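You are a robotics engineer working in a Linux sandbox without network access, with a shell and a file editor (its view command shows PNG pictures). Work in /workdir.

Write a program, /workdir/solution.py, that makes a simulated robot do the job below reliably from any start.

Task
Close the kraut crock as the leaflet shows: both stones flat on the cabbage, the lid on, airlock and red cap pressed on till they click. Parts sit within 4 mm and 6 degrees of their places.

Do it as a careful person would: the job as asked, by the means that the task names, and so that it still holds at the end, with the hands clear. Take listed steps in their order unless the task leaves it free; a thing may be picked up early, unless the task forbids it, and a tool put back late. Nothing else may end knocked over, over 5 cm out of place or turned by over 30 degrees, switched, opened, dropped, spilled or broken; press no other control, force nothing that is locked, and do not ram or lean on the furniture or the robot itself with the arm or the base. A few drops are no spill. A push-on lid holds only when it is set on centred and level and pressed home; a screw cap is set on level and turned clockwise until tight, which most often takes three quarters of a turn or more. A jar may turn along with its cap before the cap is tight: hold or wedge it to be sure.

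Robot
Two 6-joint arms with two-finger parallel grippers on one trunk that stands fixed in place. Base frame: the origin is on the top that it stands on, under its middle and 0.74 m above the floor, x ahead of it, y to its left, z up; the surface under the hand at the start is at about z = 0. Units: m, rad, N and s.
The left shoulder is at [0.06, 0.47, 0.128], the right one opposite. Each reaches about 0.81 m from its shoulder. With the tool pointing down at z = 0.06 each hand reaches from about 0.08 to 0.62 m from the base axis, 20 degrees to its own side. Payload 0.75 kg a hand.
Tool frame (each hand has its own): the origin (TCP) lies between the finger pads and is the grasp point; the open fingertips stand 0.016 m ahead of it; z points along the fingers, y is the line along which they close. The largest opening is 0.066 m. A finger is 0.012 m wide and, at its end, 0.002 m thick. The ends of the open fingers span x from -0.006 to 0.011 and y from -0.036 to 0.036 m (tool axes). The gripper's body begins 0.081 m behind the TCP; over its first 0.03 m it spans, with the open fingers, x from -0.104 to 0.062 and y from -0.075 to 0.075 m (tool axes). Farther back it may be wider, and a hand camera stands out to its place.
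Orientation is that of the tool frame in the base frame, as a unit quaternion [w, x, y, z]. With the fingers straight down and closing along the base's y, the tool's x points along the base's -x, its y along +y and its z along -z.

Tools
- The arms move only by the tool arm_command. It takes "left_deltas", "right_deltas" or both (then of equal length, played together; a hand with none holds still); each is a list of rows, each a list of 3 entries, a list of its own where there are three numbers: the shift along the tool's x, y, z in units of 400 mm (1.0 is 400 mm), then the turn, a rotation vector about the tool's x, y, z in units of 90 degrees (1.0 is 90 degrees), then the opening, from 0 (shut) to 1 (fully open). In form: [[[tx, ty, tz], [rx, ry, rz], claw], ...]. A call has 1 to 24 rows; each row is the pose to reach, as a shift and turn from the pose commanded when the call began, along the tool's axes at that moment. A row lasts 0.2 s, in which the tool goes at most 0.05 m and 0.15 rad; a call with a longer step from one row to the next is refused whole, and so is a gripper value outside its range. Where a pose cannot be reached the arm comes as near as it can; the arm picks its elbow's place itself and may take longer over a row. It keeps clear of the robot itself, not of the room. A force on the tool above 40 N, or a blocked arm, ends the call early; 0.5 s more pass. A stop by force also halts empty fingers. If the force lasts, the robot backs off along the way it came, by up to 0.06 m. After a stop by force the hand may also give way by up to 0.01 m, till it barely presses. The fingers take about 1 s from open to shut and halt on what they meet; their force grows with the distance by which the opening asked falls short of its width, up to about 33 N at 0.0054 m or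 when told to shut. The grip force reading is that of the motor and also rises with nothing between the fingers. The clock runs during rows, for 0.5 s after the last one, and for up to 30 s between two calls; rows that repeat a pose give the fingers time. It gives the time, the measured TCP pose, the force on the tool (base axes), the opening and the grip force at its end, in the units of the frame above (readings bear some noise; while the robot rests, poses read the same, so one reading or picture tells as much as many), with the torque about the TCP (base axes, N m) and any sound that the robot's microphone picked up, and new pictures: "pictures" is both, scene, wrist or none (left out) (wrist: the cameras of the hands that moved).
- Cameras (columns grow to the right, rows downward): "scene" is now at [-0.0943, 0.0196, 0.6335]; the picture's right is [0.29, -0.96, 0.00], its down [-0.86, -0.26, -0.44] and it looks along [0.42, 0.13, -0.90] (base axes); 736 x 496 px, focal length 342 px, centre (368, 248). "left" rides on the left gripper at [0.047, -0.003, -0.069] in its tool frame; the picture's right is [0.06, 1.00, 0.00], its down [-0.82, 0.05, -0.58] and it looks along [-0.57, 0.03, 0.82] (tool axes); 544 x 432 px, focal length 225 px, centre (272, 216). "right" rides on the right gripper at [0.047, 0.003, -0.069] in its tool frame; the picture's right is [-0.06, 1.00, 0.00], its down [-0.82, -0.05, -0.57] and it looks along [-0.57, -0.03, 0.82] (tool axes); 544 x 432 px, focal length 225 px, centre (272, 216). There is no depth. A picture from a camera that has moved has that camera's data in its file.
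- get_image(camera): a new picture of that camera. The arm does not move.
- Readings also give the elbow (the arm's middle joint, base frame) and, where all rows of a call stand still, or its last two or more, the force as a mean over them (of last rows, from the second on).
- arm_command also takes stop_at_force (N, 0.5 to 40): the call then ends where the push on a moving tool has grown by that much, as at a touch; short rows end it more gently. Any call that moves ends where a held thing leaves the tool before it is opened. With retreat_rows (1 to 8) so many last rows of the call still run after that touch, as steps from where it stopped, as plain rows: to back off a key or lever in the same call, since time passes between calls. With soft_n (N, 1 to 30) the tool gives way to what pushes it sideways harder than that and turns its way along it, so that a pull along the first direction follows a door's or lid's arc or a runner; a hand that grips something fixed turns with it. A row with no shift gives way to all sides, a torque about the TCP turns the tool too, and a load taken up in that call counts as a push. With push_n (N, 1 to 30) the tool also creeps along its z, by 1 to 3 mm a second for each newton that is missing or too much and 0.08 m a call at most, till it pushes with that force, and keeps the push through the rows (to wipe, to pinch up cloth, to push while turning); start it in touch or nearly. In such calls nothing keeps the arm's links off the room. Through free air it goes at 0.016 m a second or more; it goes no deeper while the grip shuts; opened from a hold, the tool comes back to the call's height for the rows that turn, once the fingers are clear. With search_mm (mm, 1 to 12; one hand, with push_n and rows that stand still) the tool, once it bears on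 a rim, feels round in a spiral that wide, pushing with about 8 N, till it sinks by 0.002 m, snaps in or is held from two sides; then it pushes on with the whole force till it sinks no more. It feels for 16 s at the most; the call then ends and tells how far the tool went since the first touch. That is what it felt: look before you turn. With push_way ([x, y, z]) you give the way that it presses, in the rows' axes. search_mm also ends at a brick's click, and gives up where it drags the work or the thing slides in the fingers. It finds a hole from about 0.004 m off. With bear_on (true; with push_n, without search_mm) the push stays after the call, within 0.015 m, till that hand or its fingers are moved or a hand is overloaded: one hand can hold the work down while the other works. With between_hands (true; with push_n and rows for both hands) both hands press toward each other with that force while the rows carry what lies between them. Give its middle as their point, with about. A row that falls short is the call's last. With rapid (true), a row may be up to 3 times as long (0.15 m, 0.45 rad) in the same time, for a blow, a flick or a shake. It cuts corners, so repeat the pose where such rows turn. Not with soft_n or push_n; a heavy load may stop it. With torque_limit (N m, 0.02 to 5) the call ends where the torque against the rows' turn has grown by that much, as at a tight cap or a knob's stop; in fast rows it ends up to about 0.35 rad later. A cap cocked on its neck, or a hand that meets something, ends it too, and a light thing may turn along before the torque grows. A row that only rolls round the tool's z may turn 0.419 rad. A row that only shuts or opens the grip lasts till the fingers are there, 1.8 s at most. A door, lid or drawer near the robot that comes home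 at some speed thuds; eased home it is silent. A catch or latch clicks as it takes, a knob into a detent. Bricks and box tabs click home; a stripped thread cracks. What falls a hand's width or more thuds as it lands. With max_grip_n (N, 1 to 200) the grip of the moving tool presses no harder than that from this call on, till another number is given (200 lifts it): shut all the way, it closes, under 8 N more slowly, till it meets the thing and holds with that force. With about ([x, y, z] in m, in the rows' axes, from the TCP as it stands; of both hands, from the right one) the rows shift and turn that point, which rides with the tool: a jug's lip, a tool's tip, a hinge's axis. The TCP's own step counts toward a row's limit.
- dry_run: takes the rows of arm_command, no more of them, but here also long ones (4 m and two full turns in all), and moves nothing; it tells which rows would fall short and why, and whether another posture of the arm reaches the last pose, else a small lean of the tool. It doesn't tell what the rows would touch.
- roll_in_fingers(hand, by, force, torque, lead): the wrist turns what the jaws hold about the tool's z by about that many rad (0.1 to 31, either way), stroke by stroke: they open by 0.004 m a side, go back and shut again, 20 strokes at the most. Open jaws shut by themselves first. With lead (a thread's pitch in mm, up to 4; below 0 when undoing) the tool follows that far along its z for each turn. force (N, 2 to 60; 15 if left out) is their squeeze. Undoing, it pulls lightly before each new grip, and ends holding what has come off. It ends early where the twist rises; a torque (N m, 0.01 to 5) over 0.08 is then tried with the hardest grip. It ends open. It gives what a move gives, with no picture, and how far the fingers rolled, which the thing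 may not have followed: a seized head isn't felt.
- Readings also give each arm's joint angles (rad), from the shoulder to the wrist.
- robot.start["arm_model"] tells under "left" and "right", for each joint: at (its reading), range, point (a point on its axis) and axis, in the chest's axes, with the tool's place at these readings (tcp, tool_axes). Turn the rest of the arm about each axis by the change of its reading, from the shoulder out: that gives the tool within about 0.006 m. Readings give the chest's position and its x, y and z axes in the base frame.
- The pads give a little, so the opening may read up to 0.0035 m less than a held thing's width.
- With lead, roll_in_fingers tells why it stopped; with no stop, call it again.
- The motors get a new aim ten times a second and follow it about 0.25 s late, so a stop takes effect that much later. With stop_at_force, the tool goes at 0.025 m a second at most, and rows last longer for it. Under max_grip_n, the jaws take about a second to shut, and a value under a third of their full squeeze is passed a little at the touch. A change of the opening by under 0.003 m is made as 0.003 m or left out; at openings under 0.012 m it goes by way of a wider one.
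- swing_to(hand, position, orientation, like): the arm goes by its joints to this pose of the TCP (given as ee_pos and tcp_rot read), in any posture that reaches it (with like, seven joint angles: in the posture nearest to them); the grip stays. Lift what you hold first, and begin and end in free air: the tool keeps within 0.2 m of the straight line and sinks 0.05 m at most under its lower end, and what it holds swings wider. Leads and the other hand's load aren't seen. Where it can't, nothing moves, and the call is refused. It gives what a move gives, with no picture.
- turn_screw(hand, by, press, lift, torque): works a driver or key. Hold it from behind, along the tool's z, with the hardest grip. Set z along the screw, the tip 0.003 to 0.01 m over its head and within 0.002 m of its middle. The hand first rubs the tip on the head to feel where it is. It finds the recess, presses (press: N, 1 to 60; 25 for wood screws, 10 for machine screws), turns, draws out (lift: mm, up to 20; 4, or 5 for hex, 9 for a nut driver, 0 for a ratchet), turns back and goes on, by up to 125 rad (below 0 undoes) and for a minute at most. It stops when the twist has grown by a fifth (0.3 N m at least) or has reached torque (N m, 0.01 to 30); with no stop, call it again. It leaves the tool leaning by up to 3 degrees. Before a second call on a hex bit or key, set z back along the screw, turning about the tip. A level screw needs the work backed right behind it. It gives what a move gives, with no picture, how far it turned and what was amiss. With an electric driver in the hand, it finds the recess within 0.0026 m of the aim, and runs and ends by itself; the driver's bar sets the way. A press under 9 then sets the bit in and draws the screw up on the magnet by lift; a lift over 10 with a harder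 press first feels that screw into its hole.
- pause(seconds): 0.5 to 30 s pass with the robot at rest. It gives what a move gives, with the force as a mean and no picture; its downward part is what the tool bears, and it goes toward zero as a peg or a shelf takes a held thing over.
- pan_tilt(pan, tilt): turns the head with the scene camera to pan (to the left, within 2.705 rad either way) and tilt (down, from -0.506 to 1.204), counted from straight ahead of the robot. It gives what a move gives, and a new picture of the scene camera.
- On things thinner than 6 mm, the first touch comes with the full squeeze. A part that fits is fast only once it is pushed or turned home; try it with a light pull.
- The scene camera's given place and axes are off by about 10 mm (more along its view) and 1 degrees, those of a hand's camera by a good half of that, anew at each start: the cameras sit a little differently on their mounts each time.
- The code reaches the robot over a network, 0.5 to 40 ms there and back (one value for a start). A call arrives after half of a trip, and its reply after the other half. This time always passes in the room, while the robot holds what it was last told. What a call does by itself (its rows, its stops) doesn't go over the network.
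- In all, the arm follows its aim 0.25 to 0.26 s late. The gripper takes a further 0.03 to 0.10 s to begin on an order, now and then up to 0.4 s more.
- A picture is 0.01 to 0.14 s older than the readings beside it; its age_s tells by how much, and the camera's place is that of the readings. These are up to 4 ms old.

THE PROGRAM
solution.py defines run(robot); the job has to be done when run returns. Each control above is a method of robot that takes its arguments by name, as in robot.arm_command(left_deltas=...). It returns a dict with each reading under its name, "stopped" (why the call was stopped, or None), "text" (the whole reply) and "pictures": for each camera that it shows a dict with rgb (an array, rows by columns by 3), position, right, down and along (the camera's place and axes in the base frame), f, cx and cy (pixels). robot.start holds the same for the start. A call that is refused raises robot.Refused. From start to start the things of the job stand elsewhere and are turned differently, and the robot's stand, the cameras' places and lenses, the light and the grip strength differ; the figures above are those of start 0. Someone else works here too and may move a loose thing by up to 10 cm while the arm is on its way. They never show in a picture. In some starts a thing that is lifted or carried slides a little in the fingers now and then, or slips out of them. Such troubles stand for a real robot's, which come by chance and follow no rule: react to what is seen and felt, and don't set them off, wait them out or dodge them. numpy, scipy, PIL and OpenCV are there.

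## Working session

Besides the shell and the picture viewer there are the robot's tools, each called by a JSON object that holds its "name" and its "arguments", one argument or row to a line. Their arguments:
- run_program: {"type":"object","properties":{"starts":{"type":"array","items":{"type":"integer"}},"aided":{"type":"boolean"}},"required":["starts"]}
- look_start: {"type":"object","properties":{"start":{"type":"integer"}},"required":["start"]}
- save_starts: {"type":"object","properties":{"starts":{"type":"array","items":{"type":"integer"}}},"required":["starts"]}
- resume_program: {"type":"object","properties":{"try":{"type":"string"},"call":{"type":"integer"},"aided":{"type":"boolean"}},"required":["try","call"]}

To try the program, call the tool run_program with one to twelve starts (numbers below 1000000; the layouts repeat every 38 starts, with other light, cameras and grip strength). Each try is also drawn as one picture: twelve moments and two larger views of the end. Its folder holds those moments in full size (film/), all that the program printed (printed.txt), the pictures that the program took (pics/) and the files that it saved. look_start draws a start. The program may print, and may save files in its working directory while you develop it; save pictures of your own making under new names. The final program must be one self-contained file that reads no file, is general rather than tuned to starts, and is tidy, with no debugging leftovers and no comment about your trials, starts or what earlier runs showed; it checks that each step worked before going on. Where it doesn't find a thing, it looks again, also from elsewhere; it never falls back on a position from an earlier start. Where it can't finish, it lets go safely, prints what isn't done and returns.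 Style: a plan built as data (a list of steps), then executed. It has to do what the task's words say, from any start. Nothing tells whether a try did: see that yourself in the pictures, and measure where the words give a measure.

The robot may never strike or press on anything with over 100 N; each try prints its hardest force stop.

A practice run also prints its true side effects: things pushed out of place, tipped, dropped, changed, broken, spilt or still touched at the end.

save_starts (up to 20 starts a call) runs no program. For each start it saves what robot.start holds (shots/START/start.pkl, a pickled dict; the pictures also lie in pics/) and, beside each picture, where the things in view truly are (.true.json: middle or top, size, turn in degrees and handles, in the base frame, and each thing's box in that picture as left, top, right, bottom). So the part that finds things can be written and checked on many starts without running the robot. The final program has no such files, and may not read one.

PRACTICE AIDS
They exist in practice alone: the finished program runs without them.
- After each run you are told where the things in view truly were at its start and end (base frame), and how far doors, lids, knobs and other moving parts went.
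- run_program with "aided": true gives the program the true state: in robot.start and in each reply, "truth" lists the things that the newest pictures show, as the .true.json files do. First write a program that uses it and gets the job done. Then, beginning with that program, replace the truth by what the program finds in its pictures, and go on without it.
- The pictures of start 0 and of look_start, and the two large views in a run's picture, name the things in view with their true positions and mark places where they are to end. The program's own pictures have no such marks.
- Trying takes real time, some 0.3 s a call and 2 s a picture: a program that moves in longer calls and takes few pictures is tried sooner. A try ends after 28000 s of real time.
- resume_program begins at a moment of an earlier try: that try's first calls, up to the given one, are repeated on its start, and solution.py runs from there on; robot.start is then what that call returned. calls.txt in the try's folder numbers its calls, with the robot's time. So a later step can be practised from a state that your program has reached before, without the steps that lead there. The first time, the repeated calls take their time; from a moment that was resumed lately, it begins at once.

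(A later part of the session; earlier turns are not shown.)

```bash
cd /workdir; sed -n 1430,1734p solution.py
```

```text
                hand.asked = FULL_OPENING
                self.travel(hand, hand.arm.solve(tool))
                yield self.rig.hand_sight(hand)

    def survey(self, names):
        for sight in self.sights():
            self.world.review(sight)
            if all(map(self.world.knows, names)):
                return
        raise Trouble('not found: ' + ', '.join(name for name in names if not self.world.knows(name)))

    def expect(self, sight, names):
        """Learn from these things in a picture; they have to be about where they were."""
        for name in names:
            if self.world.observe(sight, name) is False:
                if self.belief.line(name)[0] not in KINDS:
                    self.belief.loosen(name, sigmas(6, 10))
                    if self.world.observe(sight, name) is not False:
                        continue
                elif name == 'airlock' and name in self.done:
                    continue
                elif KINDS[name] is WEIGHT_STONE or name not in self.done:
                    self.world.lost.add(name)
                raise Trouble(f'the {name} is not seen where it should be')

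    # Taking and putting

    def choose(self, step):
        """The hand, its grip, the seat, and the spot on the table where the part is to be laid first, if any."""
        support, rise = self.belief.where(step.onto), step.way[0][1] * MM
        seats = pose(spin(2, np.arange(0, 360, 15) * DEG), EZ * step.height)
        later = 0
        if step.facing in self.done:
            seats = self.opposite(step)[None]
        elif step.facing:
            later = np.minimum(Routes(self.world, step.facing, support @ seats @ HALF_TURN, rise).costs, 50)
        mine = Routes(self.world, step.part, support @ seats, rise)
        best = np.argmin(mine.costs + later)
        if np.isinf(mine.costs[best]):
            raise Blocked(f'no hand can bring the {step.part} to its seat')
        return *mine.choices[mine.first[best]], seats[best], mine.stops[best]

    def opposite(self, step):
        """The seat in the crock that the other stone leaves free."""
        frame = self.belief.where(step.facing, step.onto)
        return pose(spin(2, bearing(-frame[:3, 0])), (*frame[:2, 3] / 2, step.height))

    def seize(self, hand, name, grip):
        handling = KINDS[name].handling

        def look():
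            self.expect(self.rig.hand_sight(hand), [name])

        hand.asked = self.world.gape_for(name)
        self.travel(hand, hand.arm.solve(backed(self.belief.where(name) @ grip, 0.07)))
        look()
        for distance, tolerance in ((0.028, 3), (0, 1.5)):
            self.steer(hand, lambda: backed(self.belief.where(name) @ grip, distance), look, tolerance)
        hand.grip(0)
        if abs(hand.opening - handling.width) > 3 * MM:
            raise Trouble(f'the grip on the {name} missed')
        self.world.handled.add(name)
        self.belief.attach(name, hand.name)
        self.belief.loosen(name, sigmas(1.5, 2.5))
        hand.load = handling.weight

    def fetch(self, hand, grip, name):
        on_table = self.belief.parent[name] is None
        self.seize(self.use(hand, self.belief.where(name) @ grip), name, grip)
        hand.move(shifted(hand.tool, Planner(self.world, hand, name).way_up() if on_table else EZ * LIFT))
        self.belief.fade(hand.name, 0.5, WANDER)
        self.expect(self.rig.hand_sight(hand), [name])

    def upside_down(self, hand, name):
        """Look whether a held part shows the hand its hollow side."""
        if not KINDS[name].hollow:
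            return False
        sight = self.rig.hand_sight(hand)
        self.expect(sight, [name])
        spread = np.diag(sigmas(0.3, 1) ** 2)
        return fit(sight, KINDS[name].hollow, self.belief.where(name, hand.camera), spread).quality > GOOD_FIT + 0.06

    def turn_over(self, giver, name):
        """Let the other hand take a round part from its far side."""
        taker = next(hand for hand in self.rig.hands if hand is not giver)
        handling, held = KINDS[name].handling, self.belief.where(giver.name, name)
        flip = pose(spin(0, np.pi), EZ * KINDS[name].shape.profile[:, 1].max())
        grips = handling.grips[(abs((flip @ handling.grips)[:, :3, 1] @ held[:3, 1]) < 0.2) & (handling.awkward < 0.5)]
        own, taking = Planner(self.world, giver, name), Planner(self.world, taker, name)
        costs = own.costs(MEETINGS @ held, FULL_OPENING, 0)[:, None] \
            + taking.costs(MEETINGS[:, None] @ flip @ grips, FULL_OPENING, 0)
        meeting, grip = np.unravel_index(costs.argmin(), costs.shape)
        self.travel(self.use(giver, MEETINGS[meeting] @ held), giver.arm.solve(MEETINGS[meeting] @ held))
        self.expect(self.rig.hand_sight(giver), [name])
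        self.belief.loosen(name, sigmas(7, 4))
        self.seize(taker, name, flip @ grips[grip])
        self.belief.put(name, taker.name, self.belief.where(name, taker.name) @ flip, sigmas(2, 4))
        giver.load = 0
        giver.grip(FULL_OPENING)
        giver.move(backed(giver.tool, 0.07))
        self.park(giver)
        self.expect(self.rig.hand_sight(taker), [name])

    def lay(self, hand, step, seat):
        """Bring the held part down on a seat (a frame in what it goes onto) and let go."""
        name = step.part

        def above(side, height):
            frame = self.belief.where(step.onto) @ (self.opposite(step) if step.facing in self.done else seat)
            return shifted(frame, (frame[:3, 1] * side + EZ * height) * MM)

        def tool_at(frame):
            return frame @ self.belief.where(hand.name, name)

        self.travel(self.use(hand, tool_at(above(0, 0))), hand.arm.solve(tool_at(above(*step.way[0][:2]))))
        self.watch(hand, step)
        for side, height, tolerance in step.way[1:]:
            self.steer(hand, lambda: above(side, height), lambda: self.watch(hand, step), tolerance, name)
        if not step.clicks:
            hand.move(tool_at(above(0, 0)), speed=0.04)
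        for force in CLICKING_FORCES if step.clicks else SEATING_FORCES:
            if force > KINDS[name].handling.hold or not hand.press(tool_at(above(0, 0)), force) or self.rig.clicked:
                break
        if step.onto and not step.clicks and abs((hand.tool - tool_at(above(0, 0)))[2, 3]) > TOUCH_TOLERANCE:
            self.world.lost.add(step.onto)
            self.belief.loosen(step.onto, sliding(step.onto, 5, 0))
            raise Trouble(f'the {name} does not come down on its seat')
        self.belief.attach(name, step.onto)
        self.belief.loosen(name, sigmas((1.5, 1.5, 4), 2))
        hand.load = 0
        hand.press(hand.tool, 0)
        hand.grip(KINDS[name].handling.let_go)
        self.belief.fade(hand.name, 0.5, WANDER)
        hand.move(backed(hand.tool, 0.065))

    def watch(self, hand, step):
        """Look at a part and at its seat."""
        self.belief.loosen(step.part, sigmas(0.3, 0.5))
        self.expect(self.rig.hand_sight(hand), [step.part, *step.landmarks])
        apart = self.belief.where(step.part, step.onto)[2, 3] > step.height + 0.03  # any lower, the two rims merge
        if step.onto and not step.landmarks and apart:
            sight = self.rig.scene_sight()
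            self.world.observe(sight, step.part)
            self.expect(sight, [step.onto])

    def settle(self, name, support, height, centred=False):
        """A part that was let go rests level at the height of its support."""
        frame = self.belief.where(name, support)
        rest = KINDS[name].rest if support is None else np.eye(4)
        spot = frame @ inv(rest)
        place = EZ * height + (0 if centred else spot[:3, 3] * [1, 1, 0])
        self.belief.put(name, support, pose(spin(2, bearing(spot[:3, 0])), place) @ rest)
        self.belief.loosen(name, sliding(name, 5 if support is None else 0.3 if centred else 1, 2))

    def press_from_above(self, step):
        """Press a part home with the tips of the shut fingers."""
        top = EZ * KINDS[step.part].shape.profile[:, 1].max()
        first = apply(self.belief.where(step.part), top)
        hand, tool = self.reach_over(first, step.part)

        def above(height):
            return shifted(tool, apply(self.belief.where(step.part), top) - first + EZ * height)

        hand.asked = 0
        self.travel(hand, hand.arm.solve(above(0.035)))
        self.watch(hand, step)
        self.steer(hand, lambda: above(0.006), lambda: self.watch(hand, step), 2)
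        hand.move(above(0), speed=0.04)
        for force in TOP_FORCES:
            if not hand.press(above(0), force) or self.rig.clicked:
                break
        hand.press(hand.tool, 0)
        hand.move(above(0.04))

    # One step of the plan

    def seated(self, hand, step):
        """Look whether a part that is not held sits on its seat; one that clicks may still stand a little high."""
        self.watch(hand, step)
        frame = shifted(self.belief.where(step.part, step.onto), -EZ * step.height)
        heights = apply(frame, hull(KINDS[step.part].shape) * [1, 1, 0])[:, 2]
        return norm(frame[:2, 3]) < step.leeway and abs(heights).max() < LEVEL_TOLERANCE + UNPRESSED * step.clicks

    def inspect(self, step):
        """Have a close look at a part with the hand that is likely to take it."""
        try:
            hand, grip, _, _ = self.choose(step)
            tool = self.belief.where(step.part) @ grip
        except Blocked:
            hand, tool = self.reach_over(self.belief.where(step.part)[:3, 3] + EZ * 0.13)
        lookout = Planner(self.world, hand).raised(hand.arm.solve(backed(tool, 0.07)), 0.17)
        hand.asked = self.world.gape_for(step.part)
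        self.travel(self.use(hand, tool), lookout)
        self.world.review(self.rig.hand_sight(hand))
        if not self.world.knows(step.part):
            raise Trouble(f'the {step.part} is not seen where it should be')
        return hand

    def attempt(self, step):
        """Move the part once. Tells if it now sits on its seat; else it has only been made easier to bring there."""
        name = step.part
        self.survey([each for each in (name, step.onto, step.facing) if each])
        if name not in map(self.world.held_by, self.rig.hands):
            hand = self.inspect(step)
            if self.belief.parent[name] == step.onto and not step.clicks and self.seated(hand, step):
                return True
            self.fetch(*self.choose(step)[:2], name)
        hand, _, seat, stop = self.choose(step)
        if self.upside_down(hand, name):
            self.turn_over(hand, name)
            return False
        if stop is not None:
            self.lay_aside(hand, name, stop)
            return False
        self.lay(hand, step, seat)
        if step.clicks and self.rig.clicked:
            return True
        if not self.seated(hand, step):
            raise Trouble(f'the {name} does not sit right')
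        if step.clicks:
            self.press_from_above(step)
            if not self.rig.clicked:
                raise Trouble(f'the {name} did not click')
        return True

    def lay_aside(self, hand, name, spot):
        self.lay(hand, Step(name, None, 0, TABLE_WAY), spot)
        self.settle(name, None, 0)

    def recover(self):
        """Bring the hands into free air after a step that went wrong."""
        if self.busy and np.isfinite(self.busy[1]).all():
            self.busy[0].shunned.append(self.busy[1])
        for hand in sorted(self.rig.hands, key=lambda each: bool(self.world.held_by(each))):
            name = self.world.held_by(hand)
            if name and hand.opening < KINDS[name].handling.width - 8 * MM:
                self.settle(name, None, 0)
                self.world.lost.add(name)
                name, hand.load = None, 0
            hand.rest()
            if hand.tool[2, 3] > 0.25:
                continue
            if name:
                hand.move(shifted(hand.tool, EZ * 0.03))
            else:
                hand.grip(hand.asked or hand.opening + 10 * MM)
                hand.move(backed(hand.tool, 0.05))
            self.park(hand)

    def carry_out(self, step):
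        self.rig.clicked = False
        for hand in self.rig.hands:
            hand.shunned.clear()
        for _ in range(ATTEMPTS):
            self.busy = None
            try:
                seated = self.attempt(step)
            except Trouble as trouble:
                print(f'{step.part}: {trouble}')
                seated = step.clicks and self.rig.clicked and self.belief.parent.get(step.part) == step.onto
                with contextlib.suppress(Trouble):
                    self.recover()
            if seated:
                self.settle(step.part, step.onto, step.height, centred=step.clicks)
                self.done.append(step.part)
                return True
        return False

    def begin(self):
        """Get to know the hands' cameras, take the hands out of the view and look round the table."""
        for hand in self.rig.hands:
            with contextlib.suppress(Trouble):
                known = self.rig.calibrate(hand)
                self.park(hand)
                if not known:
                    self.rig.calibrate(hand)
        for pan in PANS:
            if self.world.lost:
                self.world.review(self.rig.scene_sight(pan))

    def finish(self):
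        """Lay down what is still held and draw the hands clear."""
        for hand in self.rig.hands:
            name = self.world.held_by(hand)
            if name:
                planner = Planner(self.world, hand, name)
                spots = planner.free_spots(name)
                costs = planner.costs(spots @ self.belief.where(hand.name, name), FULL_OPENING, LIFT)
                for spot in spots[np.argsort(costs)[:3]]:
                    with contextlib.suppress(Trouble):
                        if self.world.held_by(hand):
                            self.lay_aside(hand, name, spot)
            with contextlib.suppress(Trouble):
                self.park(hand)


def run(robot):
    job = Job(robot)
    job.begin()
    for step in PLAN:
        if not job.carry_out(step):
            break
    job.finish()
    left = [step.part for step in PLAN if step.part not in job.done]
    print('Not done: ' + ', '.join(left) if left else 'The crock is closed.')
```

{"name": "run_program", "arguments": {
  "starts": [5000,5001,5002,5003,5004,5005,5006,5007,5008,5009,5010,5011]
}}

```text
start 5000: the program ran to its end; ended at 349 s after 257 calls; force stops 0; side effects: none; picture: runs/040_start5000/film.png
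truly, at the start (base frame, m): kraut crock middle [0.412, -0.005, 0.063], turned -85.0 degrees; weight stone middle [0.212, 0.078, 0.017], turned 104.0 degrees; weight stone middle [0.341, 0.297, 0.017], turned 25.0 degrees; crock lid middle [0.3, -0.263, 0.02], turned 177.0 degrees; airlock middle [0.08, -0.274, 0.016], turned 110.0 degrees; airlock cap middle [0.17, -0.077, 0.007], turned -175.0 degrees; kraut crock leaflet middle [0.622, -0.037, 0.133], turned -89.0 degrees; drilled block middle [0.294, -0.436, 0.014], turned -90.0 degrees
truly, at the end (base frame, m): kraut crock middle [0.411, -0.005, 0.063], turned -85.0 degrees; crock lid middle [0.41, -0.006, 0.137], turned -77.0 degrees; airlock middle [0.41, -0.006, 0.174], turned 174.0 degrees; airlock cap middle [0.41, -0.006, 0.209], turned 110.0 degrees; drilled block middle [0.294, -0.436, 0.014], turned -90.0 degrees
The crock is closed.

start 5001: the program ran to its end; ended at 359 s after 214 calls; force stops 0; side effects: none; picture: runs/040_start5001/film.png
truly, at the start (base frame, m): kraut crock middle [0.238, -0.017, 0.063], turned -98.0 degrees; weight stone middle [0.464, 0.07, 0.017], turned -144.0 degrees; weight stone middle [0.185, 0.294, 0.017], turned -140.0 degrees; crock lid middle [0.349, -0.227, 0.02], turned -89.0 degrees; airlock middle [0.179, -0.163, 0.016], turned -45.0 degrees; airlock cap middle [0.424, -0.382, 0.007], turned -88.0 degrees; kraut crock leaflet middle [0.65, -0.047, 0.133], turned -95.0 degrees; drilled block middle [0.259, -0.38, 0.014], turned -97.0 degrees
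truly, at the end (base frame, m): kraut crock middle [0.238, -0.017, 0.063], turned -98.0 degrees; weight stone middle [0.204, -0.028, 0.089], turned 106.0 degrees; weight stone middle [0.272, -0.008, 0.089], turned -75.0 degrees; crock lid middle [0.238, -0.019, 0.137], turned 92.0 degrees; airlock middle [0.238, -0.019, 0.174], turned -85.0 degrees; airlock cap middle [0.238, -0.019, 0.209], turned -134.0 degrees; drilled block middle [0.259, -0.38, 0.014], turned -97.0 degrees
airlock: the airlock is not seen where it should be
The crock is closed.

start 5002: the program ran to its end; ended at 392 s after 493 calls; force stops 0; side effects: none; picture: runs/040_start5002/film.png
truly, at the start (base frame, m): kraut crock middle [0.251, 0.007, 0.063], turned -1.0 degrees; weight stone middle [0.098, 0.278, 0.017], turned 12.0 degrees; weight stone middle [0.328, 0.365, 0.017], turned 120.0 degrees; crock lid middle [0.432, -0.138, 0.02], turned -12.0 degrees; airlock middle [0.168, -0.363, 0.016], turned 75.0 degrees; airlock cap middle [0.199, -0.185, 0.007], turned 129.0 degrees; drilled block middle [0.282, -0.352, 0.014], turned -109.0 degrees; kraut crock leaflet middle [0.652, -0.018, 0.133], turned -93.0 degrees
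truly, at the end (base frame, m): kraut crock middle [0.251, 0.007, 0.063], turned -1.0 degrees; crock lid middle [0.25, 0.006, 0.137], turned -72.0 degrees; airlock middle [0.25, 0.006, 0.174], turned 27.0 degrees; airlock cap middle [0.25, 0.006, 0.209], turned 55.0 degrees; drilled block middle [0.282, -0.352, 0.014], turned -109.0 degrees
stone 2: the stone 2 is not seen where it should be
The crock is closed.

start 5003: the program ran to its end; ended at 290 s after 300 calls; force stops 0; side effects: none; picture: runs/040_start5003/film.png
truly, at the start (base frame, m): kraut crock middle [0.187, 0.119, 0.063], turned -86.0 degrees; weight stone middle [0.047, 0.312, 0.017], turned 164.0 degrees; weight stone middle [0.295, 0.359, 0.017], turned 129.0 degrees; crock lid middle [0.217, -0.102, 0.02], turned -93.0 degrees; airlock middle [0.307, -0.248, 0.016], turned -96.0 degrees; airlock cap middle [0.026, -0.26, 0.007], turned -67.0 degrees; kraut crock leaflet middle [0.563, 0.119, 0.133], turned -85.0 degrees; drilled block middle [0.236, -0.24, 0.014], turned -96.0 degrees
truly, at the end (base frame, m): kraut crock middle [0.187, 0.119, 0.063], turned -86.0 degrees; crock lid middle [0.187, 0.118, 0.137], turned -64.0 degrees; airlock middle [0.187, 0.118, 0.174], turned -75.0 degrees; airlock cap middle [0.187, 0.118, 0.209], turned 5.0 degrees; drilled block middle [0.236, -0.24, 0.014], turned -96.0 degrees
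cap: the cap is not seen where it should be
The crock is closed.

start 5004: the program ran to its end; ended at 265 s after 179 calls; force stops 0; side effects: none; picture: runs/040_start5004/film.png
truly, at the start (base frame, m): kraut crock middle [0.142, 0.132, 0.063], turned -170.0 degrees; weight stone middle [-0.031, 0.264, 0.017], turned -61.0 degrees; weight stone middle [0.275, 0.337, 0.017], turned 94.0 degrees; crock lid middle [0.263, -0.048, 0.02], turned 5.0 degrees; airlock middle [0.329, -0.284, 0.016], turned -154.0 degrees; airlock cap middle [0.099, -0.267, 0.007], turned 26.0 degrees; kraut crock leaflet middle [0.49, 0.201, 0.133], turned -84.0 degrees; drilled block middle [0.231, -0.221, 0.014], turned -85.0 degrees
truly, at the end (base frame, m): kraut crock middle [0.142, 0.132, 0.063], turned -170.0 degrees; crock lid middle [0.142, 0.13, 0.137], turned -12.0 degrees; airlock middle [0.142, 0.13, 0.174], turned -59.0 degrees; airlock cap middle [0.142, 0.13, 0.209], turned 131.0 degrees; drilled block middle [0.231, -0.221, 0.014], turned -85.0 degrees; kraut crock leaflet middle [0.49, 0.201, 0.133], turned -84.0 degrees
The crock is closed.

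start 5005: the program ran to its end; ended at 266 s after 153 calls; force stops 0; side effects: none; picture: runs/040_start5005/film.png
truly, at the start (base frame, m): kraut crock middle [0.36, -0.054, 0.063], turned 143.0 degrees; weight stone middle [0.385, 0.15, 0.017], turned -72.0 degrees; weight stone middle [0.191, 0.274, 0.017], turned -144.0 degrees; crock lid middle [0.309, -0.272, 0.02], turned -86.0 degrees; airlock middle [0.386, -0.42, 0.016], turned 55.0 degrees; airlock cap middle [0.157, -0.268, 0.007], turned -42.0 degrees; drilled block middle [0.29, -0.429, 0.014], turned -92.0 degrees; kraut crock leaflet middle [0.623, -0.094, 0.133], turned -103.0 degrees
truly, at the end (base frame, m): kraut crock middle [0.36, -0.054, 0.063], turned 143.0 degrees; weight stone middle [0.384, -0.028, 0.089], turned -45.0 degrees; weight stone middle [0.337, -0.081, 0.089], turned 136.0 degrees; crock lid middle [0.36, -0.056, 0.137], turned 19.0 degrees; airlock middle [0.36, -0.056, 0.174], turned -60.0 degrees; airlock cap middle [0.36, -0.056, 0.209], turned 64.0 degrees; drilled block middle [0.29, -0.429, 0.014], turned -92.0 degrees
The crock is closed.

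start 5006: the program ran to its end; ended at 386 s after 515 calls; force stops 0; side effects: none; picture: runs/040_start5006/film.png
truly, at the start (base frame, m): kraut crock middle [0.304, -0.093, 0.063], turned -97.0 degrees; weight stone middle [0.184, 0.104, 0.017], turned -149.0 degrees; weight stone middle [0.221, 0.267, 0.017], turned 34.0 degrees; crock lid middle [0.396, -0.327, 0.02], turned -68.0 degrees; airlock middle [0.099, -0.26, 0.016], turned -106.0 degrees; airlock cap middle [0.173, -0.403, 0.007], turned -88.0 degrees; kraut crock leaflet middle [0.596, -0.102, 0.133], turned -80.0 degrees; drilled block middle [0.315, -0.486, 0.014], turned -83.0 degrees
truly, at the end (base frame, m): kraut crock middle [0.304, -0.093, 0.063], turned -97.0 degrees; weight stone middle [0.341, -0.093, 0.089], turned -89.0 degrees; weight stone middle [0.271, -0.094, 0.089], turned 91.0 degrees; crock lid middle [0.304, -0.092, 0.137], turned 51.0 degrees; airlock middle [0.304, -0.092, 0.174], turned -180.0 degrees; airlock cap middle [0.304, -0.092, 0.209], turned 58.0 degrees; drilled block middle [0.315, -0.486, 0.014], turned -83.0 degrees
stone 2: the left hand was stopped: stopped in row 6 (left hand): the held thing left the tool; the commanded pose is now the measured one
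The crock is closed.

start 5007: the program ran to its end; ended at 314 s after 182 calls; force stops 0; side effects: none; picture: runs/040_start5007/film.png
truly, at the start (base frame, m): kraut crock middle [0.214, 0.02, 0.063], turned -23.0 degrees; weight stone middle [0.337, 0.406, 0.017], turned -34.0 degrees; weight stone middle [0.202, 0.277, 0.017], turned -92.0 degrees; crock lid middle [0.358, -0.201, 0.02], turned -81.0 degrees; airlock middle [0.186, -0.31, 0.016], turned 171.0 degrees; airlock cap middle [0.186, -0.146, 0.007], turned -23.0 degrees; drilled block middle [0.283, -0.356, 0.014], turned -90.0 degrees; kraut crock leaflet middle [0.627, 0.024, 0.133], turned -98.0 degrees
truly, at the end (base frame, m): kraut crock middle [0.214, 0.02, 0.063], turned -23.0 degrees; crock lid middle [0.215, 0.019, 0.137], turned 38.0 degrees; airlock middle [0.215, 0.019, 0.174], turned -48.0 degrees; airlock cap middle [0.215, 0.019, 0.209], turned -87.0 degrees; drilled block middle [0.283, -0.356, 0.014], turned -90.0 degrees
stone 1: the left hand was stopped: stopped in row 6 (left hand): the held thing left the tool; the commanded pose is now the measured one
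The crock is closed.

start 5008: the program ran to its end; ended at 443 s after 396 calls; force stops 0; side effects: none; picture: runs/040_start5008/film.png
truly, at the start (base frame, m): kraut crock middle [0.401, -0.13, 0.063], turned 93.0 degrees; weight stone middle [0.275, 0.076, 0.017], turned 1.0 degrees; weight stone middle [0.441, 0.066, 0.017], turned 106.0 degrees; crock lid middle [0.149, -0.147, 0.02], turned 74.0 degrees; airlock middle [0.285, -0.495, 0.016], turned -3.0 degrees; airlock cap middle [0.104, -0.342, 0.007], turned 7.0 degrees; drilled block middle [0.298, -0.366, 0.014], turned -90.0 degrees; kraut crock leaflet middle [0.608, -0.113, 0.133], turned -90.0 degrees
truly, at the end (base frame, m): kraut crock middle [0.401, -0.13, 0.063], turned 93.0 degrees; weight stone middle [0.417, -0.16, 0.089], turned -150.0 degrees; crock lid middle [0.401, -0.131, 0.137], turned -142.0 degrees; airlock middle [0.401, -0.131, 0.174], turned 101.0 degrees; airlock cap middle [0.401, -0.131, 0.209], turned 148.0 degrees; drilled block middle [0.298, -0.366, 0.014], turned -90.0 degrees
lid: the right hand was stopped: stopped in row 5 (right hand): the held thing left the tool; the commanded pose is now the measured one
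airlock: the right hand was stopped: stopped in row 12 (right hand): the held thing left the tool; the commanded pose is now the measured one
The crock is closed.

start 5009: the program ran to its end; ended at 329 s after 193 calls; force stops 0; side effects: none; picture: runs/040_start5009/film.png
truly, at the start (base frame, m): kraut crock middle [0.413, -0.009, 0.063], turned 90.0 degrees; weight stone middle [0.211, -0.086, 0.017], turned -67.0 degrees; weight stone middle [0.401, -0.299, 0.017], turned -55.0 degrees; crock lid middle [0.062, 0.199, 0.02], turned 166.0 degrees; airlock middle [0.235, 0.205, 0.016], turned 78.0 degrees; airlock cap middle [0.356, 0.355, 0.007], turned 136.0 degrees; drilled block middle [0.167, 0.358, 0.014], turned 94.0 degrees
truly, at the end (base frame, m): kraut crock middle [0.413, -0.009, 0.063], turned 90.0 degrees; crock lid middle [0.412, -0.008, 0.137], turned 121.0 degrees; airlock middle [0.412, -0.008, 0.174], turned 163.0 degrees; airlock cap middle [0.412, -0.008, 0.209], turned -156.0 degrees; drilled block middle [0.167, 0.358, 0.014], turned 94.0 degrees
The crock is closed.

start 5010: the program ran to its end; ended at 335 s after 205 calls; force stops 0; side effects: none; picture: runs/040_start5010/film.png
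truly, at the start (base frame, m): kraut crock middle [0.399, 0.001, 0.063], turned 88.0 degrees; weight stone middle [0.213, 0.157, 0.017], turned -10.0 degrees; weight stone middle [0.238, 0.325, 0.017], turned 10.0 degrees; crock lid middle [0.19, -0.121, 0.02], turned -88.0 degrees; airlock middle [0.453, -0.243, 0.016], turned -108.0 degrees; airlock cap middle [0.059, -0.224, 0.007], turned -78.0 degrees; drilled block middle [0.332, -0.377, 0.014], turned -87.0 degrees; kraut crock leaflet middle [0.657, -0.087, 0.133], turned -81.0 degrees
truly, at the end (base frame, m): kraut crock middle [0.399, 0.001, 0.063], turned 88.0 degrees; weight stone middle [0.429, 0.018, 0.089], turned -60.0 degrees; weight stone middle [0.37, -0.019, 0.089], turned 121.0 degrees; crock lid middle [0.398, 0.0, 0.137], turned -13.0 degrees; airlock middle [0.398, 0.0, 0.174], turned -162.0 degrees; airlock cap middle [0.398, 0.0, 0.209], turned 131.0 degrees; drilled block middle [0.332, -0.377, 0.014], turned -87.0 degrees
stone 2: the stone 2 is not seen where it should be
stone 2: the stone 2 does not sit right
The crock is closed.

start 5011: the program ran to its end; ended at 380 s after 233 calls; force stops 0; side effects: none; picture: runs/040_start5011/film.png
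truly, at the start (base frame, m): kraut crock middle [0.18, 0.073, 0.063], turned 177.0 degrees; weight stone middle [0.152, 0.23, 0.017], turned 3.0 degrees; weight stone middle [0.383, 0.193, 0.017], turned -176.0 degrees; crock lid middle [0.175, -0.116, 0.02], turned -83.0 degrees; airlock middle [0.409, -0.323, 0.016], turned -30.0 degrees; airlock cap middle [0.196, -0.321, 0.007], turned 23.0 degrees; drilled block middle [0.291, -0.281, 0.014], turned -89.0 degrees; kraut crock leaflet middle [0.626, 0.162, 0.133], turned -88.0 degrees
truly, at the end (base frame, m): kraut crock middle [0.18, 0.073, 0.063], turned 177.0 degrees; crock lid middle [0.179, 0.071, 0.137], turned -97.0 degrees; airlock middle [0.179, 0.071, 0.174], turned -105.0 degrees; airlock cap middle [0.179, 0.071, 0.209], turned 145.0 degrees; drilled block middle [0.291, -0.281, 0.014], turned -89.0 degrees
stone 1: the left hand was stopped: stopped in row 11 (left hand): the held thing left the tool; the commanded pose is now the measured one
lid: the lid is not seen where it should be
airlock: the right hand was stopped: stopped in row 6 (right hand): the held thing left the tool; the commanded pose is now the measured one
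The crock is closed.
```

```bash
cd /workdir/dev; python inside.py 040 412,-5 238,-17 251,7 187,119 142,132 360,-54 304,-93 214,20 401,-130 413,-9 399,1 180,73; cp /tmp/s.png /tmp/s040.png; cat inside.py; cmp ../solution.py solution_038.py && echo same; for r in ../runs/038_start* ../runs/040_start*; do echo "$(basename $r): $(tr '\n' '|' < $r/printed.txt | cut -c1-330)"; done
```

```text
# contact sheet: last hand picture over the open crock (stones in) for each unaided run; usage: inside.py NNN x,y x,y ...
import glob,json,sys,cv2,numpy as np
out=[]
for d,c in zip(sorted(glob.glob(f'/workdir/runs/{sys.argv[1]}_*')),sys.argv[2:]):
    c=np.array([*map(float,c.split(',')),86])/1e3; best=None
    for f in sorted(glob.glob(d+'/pics/*.json'),key=lambda f:int(f.split('/')[-1].split('_')[0])):
        if 'scene' in f: continue
        j=json.load(open(f)); p=np.array(j['position'])
        if np.hypot(*(p-c)[:2])>.14: continue
        R=np.array([j['right'],j['down'],j['along']]); im=cv2.imread(f[:-4]+'png')
        g=np.stack(np.meshgrid(np.linspace(-.11,.11,300),np.linspace(.11,-.11,300),0),-1)[:,:,0]+c
        q=(g-p)@R.T; u=(q[...,:2]/q[...,2:]*j['f']+[j['cx'],j['cy']]).astype(np.float32)
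        w=cv2.remap(im,u[...,0],u[...,1],cv2.INTER_LINEAR)
        m=w[100:200,100:200].reshape(-1,3).astype(float)
        pale=((m[:,1]>.78*m[:,2])&(m[:,0]<.93*m[:,1])&(m[:,1]>60)).mean()
        if pale>.35: best=w,f
    w,f=best; cv2.putText(w,d[-4:]+' '+f.split('/')[-1][:-5],(4,16),0,.5,(0,255,255),1); out.append(w)
while len(out)%4: out.append(0*out[0])
cv2.imwrite('/tmp/s.png',np.vstack([np.hstack(out[i:i+4]) for i in range(0,len(out),4)]))
same
038_start4045: The crock is closed.|
038_start4046: The crock is closed.|
038_start4047: lid: the lid does not come down on its seat|The crock is closed.|
038_start4048: lid: the lid is not seen where it should be|cap: the cap did not click|The crock is closed.|
038_start4049: stone 2: the stone 2 does not sit right|The crock is closed.|
038_start4050: airlock: the airlock is not seen where it should be|The crock is closed.|
038_start4051: stone 2: the stone 2 is not seen where it should be|The crock is closed.|
038_start4052: The crock is closed.|
038_start4053: The crock is closed.|
038_start4056: stone 1: the right hand was stopped: stopped in row 5 (right hand): the held thing left the tool; the commanded pose is now the measured one|The crock is closed.|
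038_start4058: airlock: the right hand was stopped: stopped in row 7 (right hand): the held thing left the tool; the commanded pose is now the measured one|cap: the right hand was stopped: stopped in row 13 (right hand): the held thing left the tool; the commanded pose is now the measured one|The crock is closed.|
038_start4059: stone 1: the stone 1 is not seen where it should be|lid: the lid does not come down on its seat|The crock is closed.|
040_start5000: The crock is closed.|
040_start5001: airlock: the airlock is not seen where it should be|The crock is closed.|
040_start5002: stone 2: the stone 2 is not seen where it should be|The crock is closed.|
040_start5003: cap: the cap is not seen where it should be|The crock is closed.|
040_start5004: The crock is closed.|
040_start5005: The crock is closed.|
040_start5006: stone 2: the left hand was stopped: stopped in row 6 (left hand): the held thing left the tool; the commanded pose is now the measured one|The crock is closed.|
040_start5007: stone 1: the left hand was stopped: stopped in row 6 (left hand): the held thing left the tool; the commanded pose is now the measured one|The crock is closed.|
040_start5008: lid: the right hand was stopped: stopped in row 5 (right hand): the held thing left the tool; the commanded pose is now the measured one|airlock: the right hand was stopped: stopped in row 12 (right hand): the held thing left the tool; the commanded pose is now the measured one|The crock is closed.|
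040_start5009: The crock is closed.|
040_start5010: stone 2: the stone 2 is not seen where it should be|stone 2: the stone 2 does not sit right|The crock is closed.|
040_start5011: stone 1: the left hand was stopped: stopped in row 11 (left hand): the held thing left the tool; the commanded pose is now the measured one|lid: the lid is not seen where it should be|airlock: the right hand was stopped: stopped in row 6 (right hand): the held thing left the tool; the commanded pose is now the measured one|The c
```

View /workdir/runs/040_start5008/film.png

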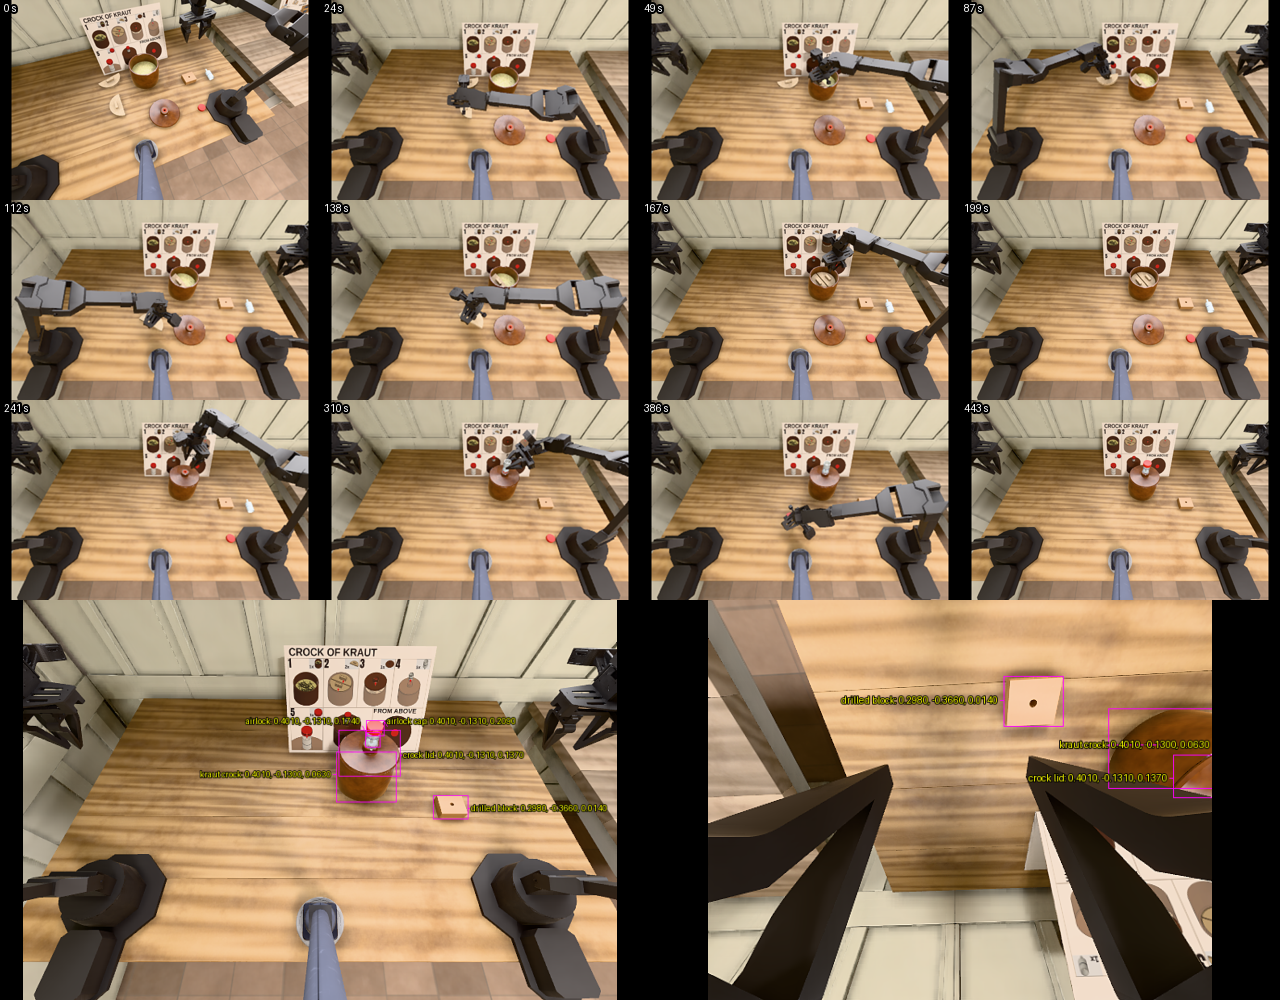

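View /tmp/s040.png

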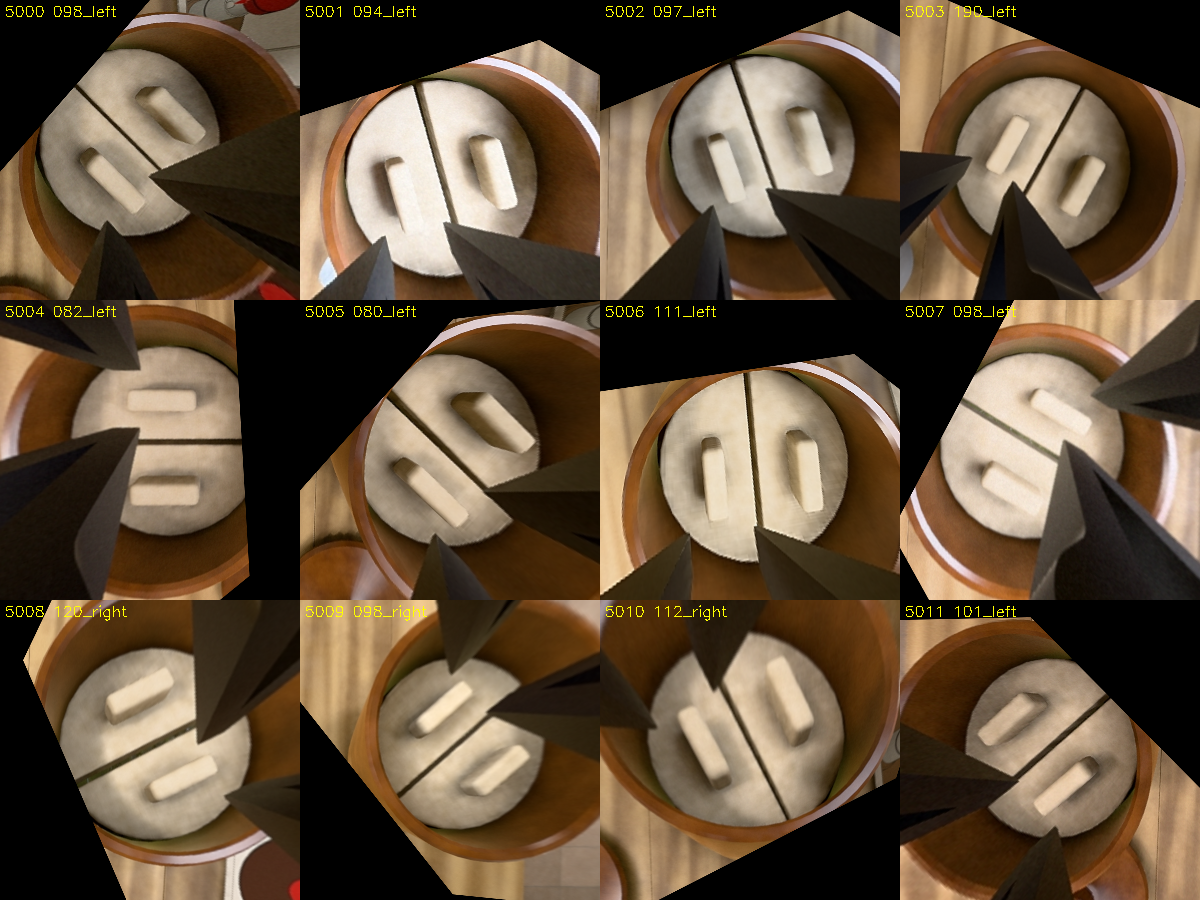

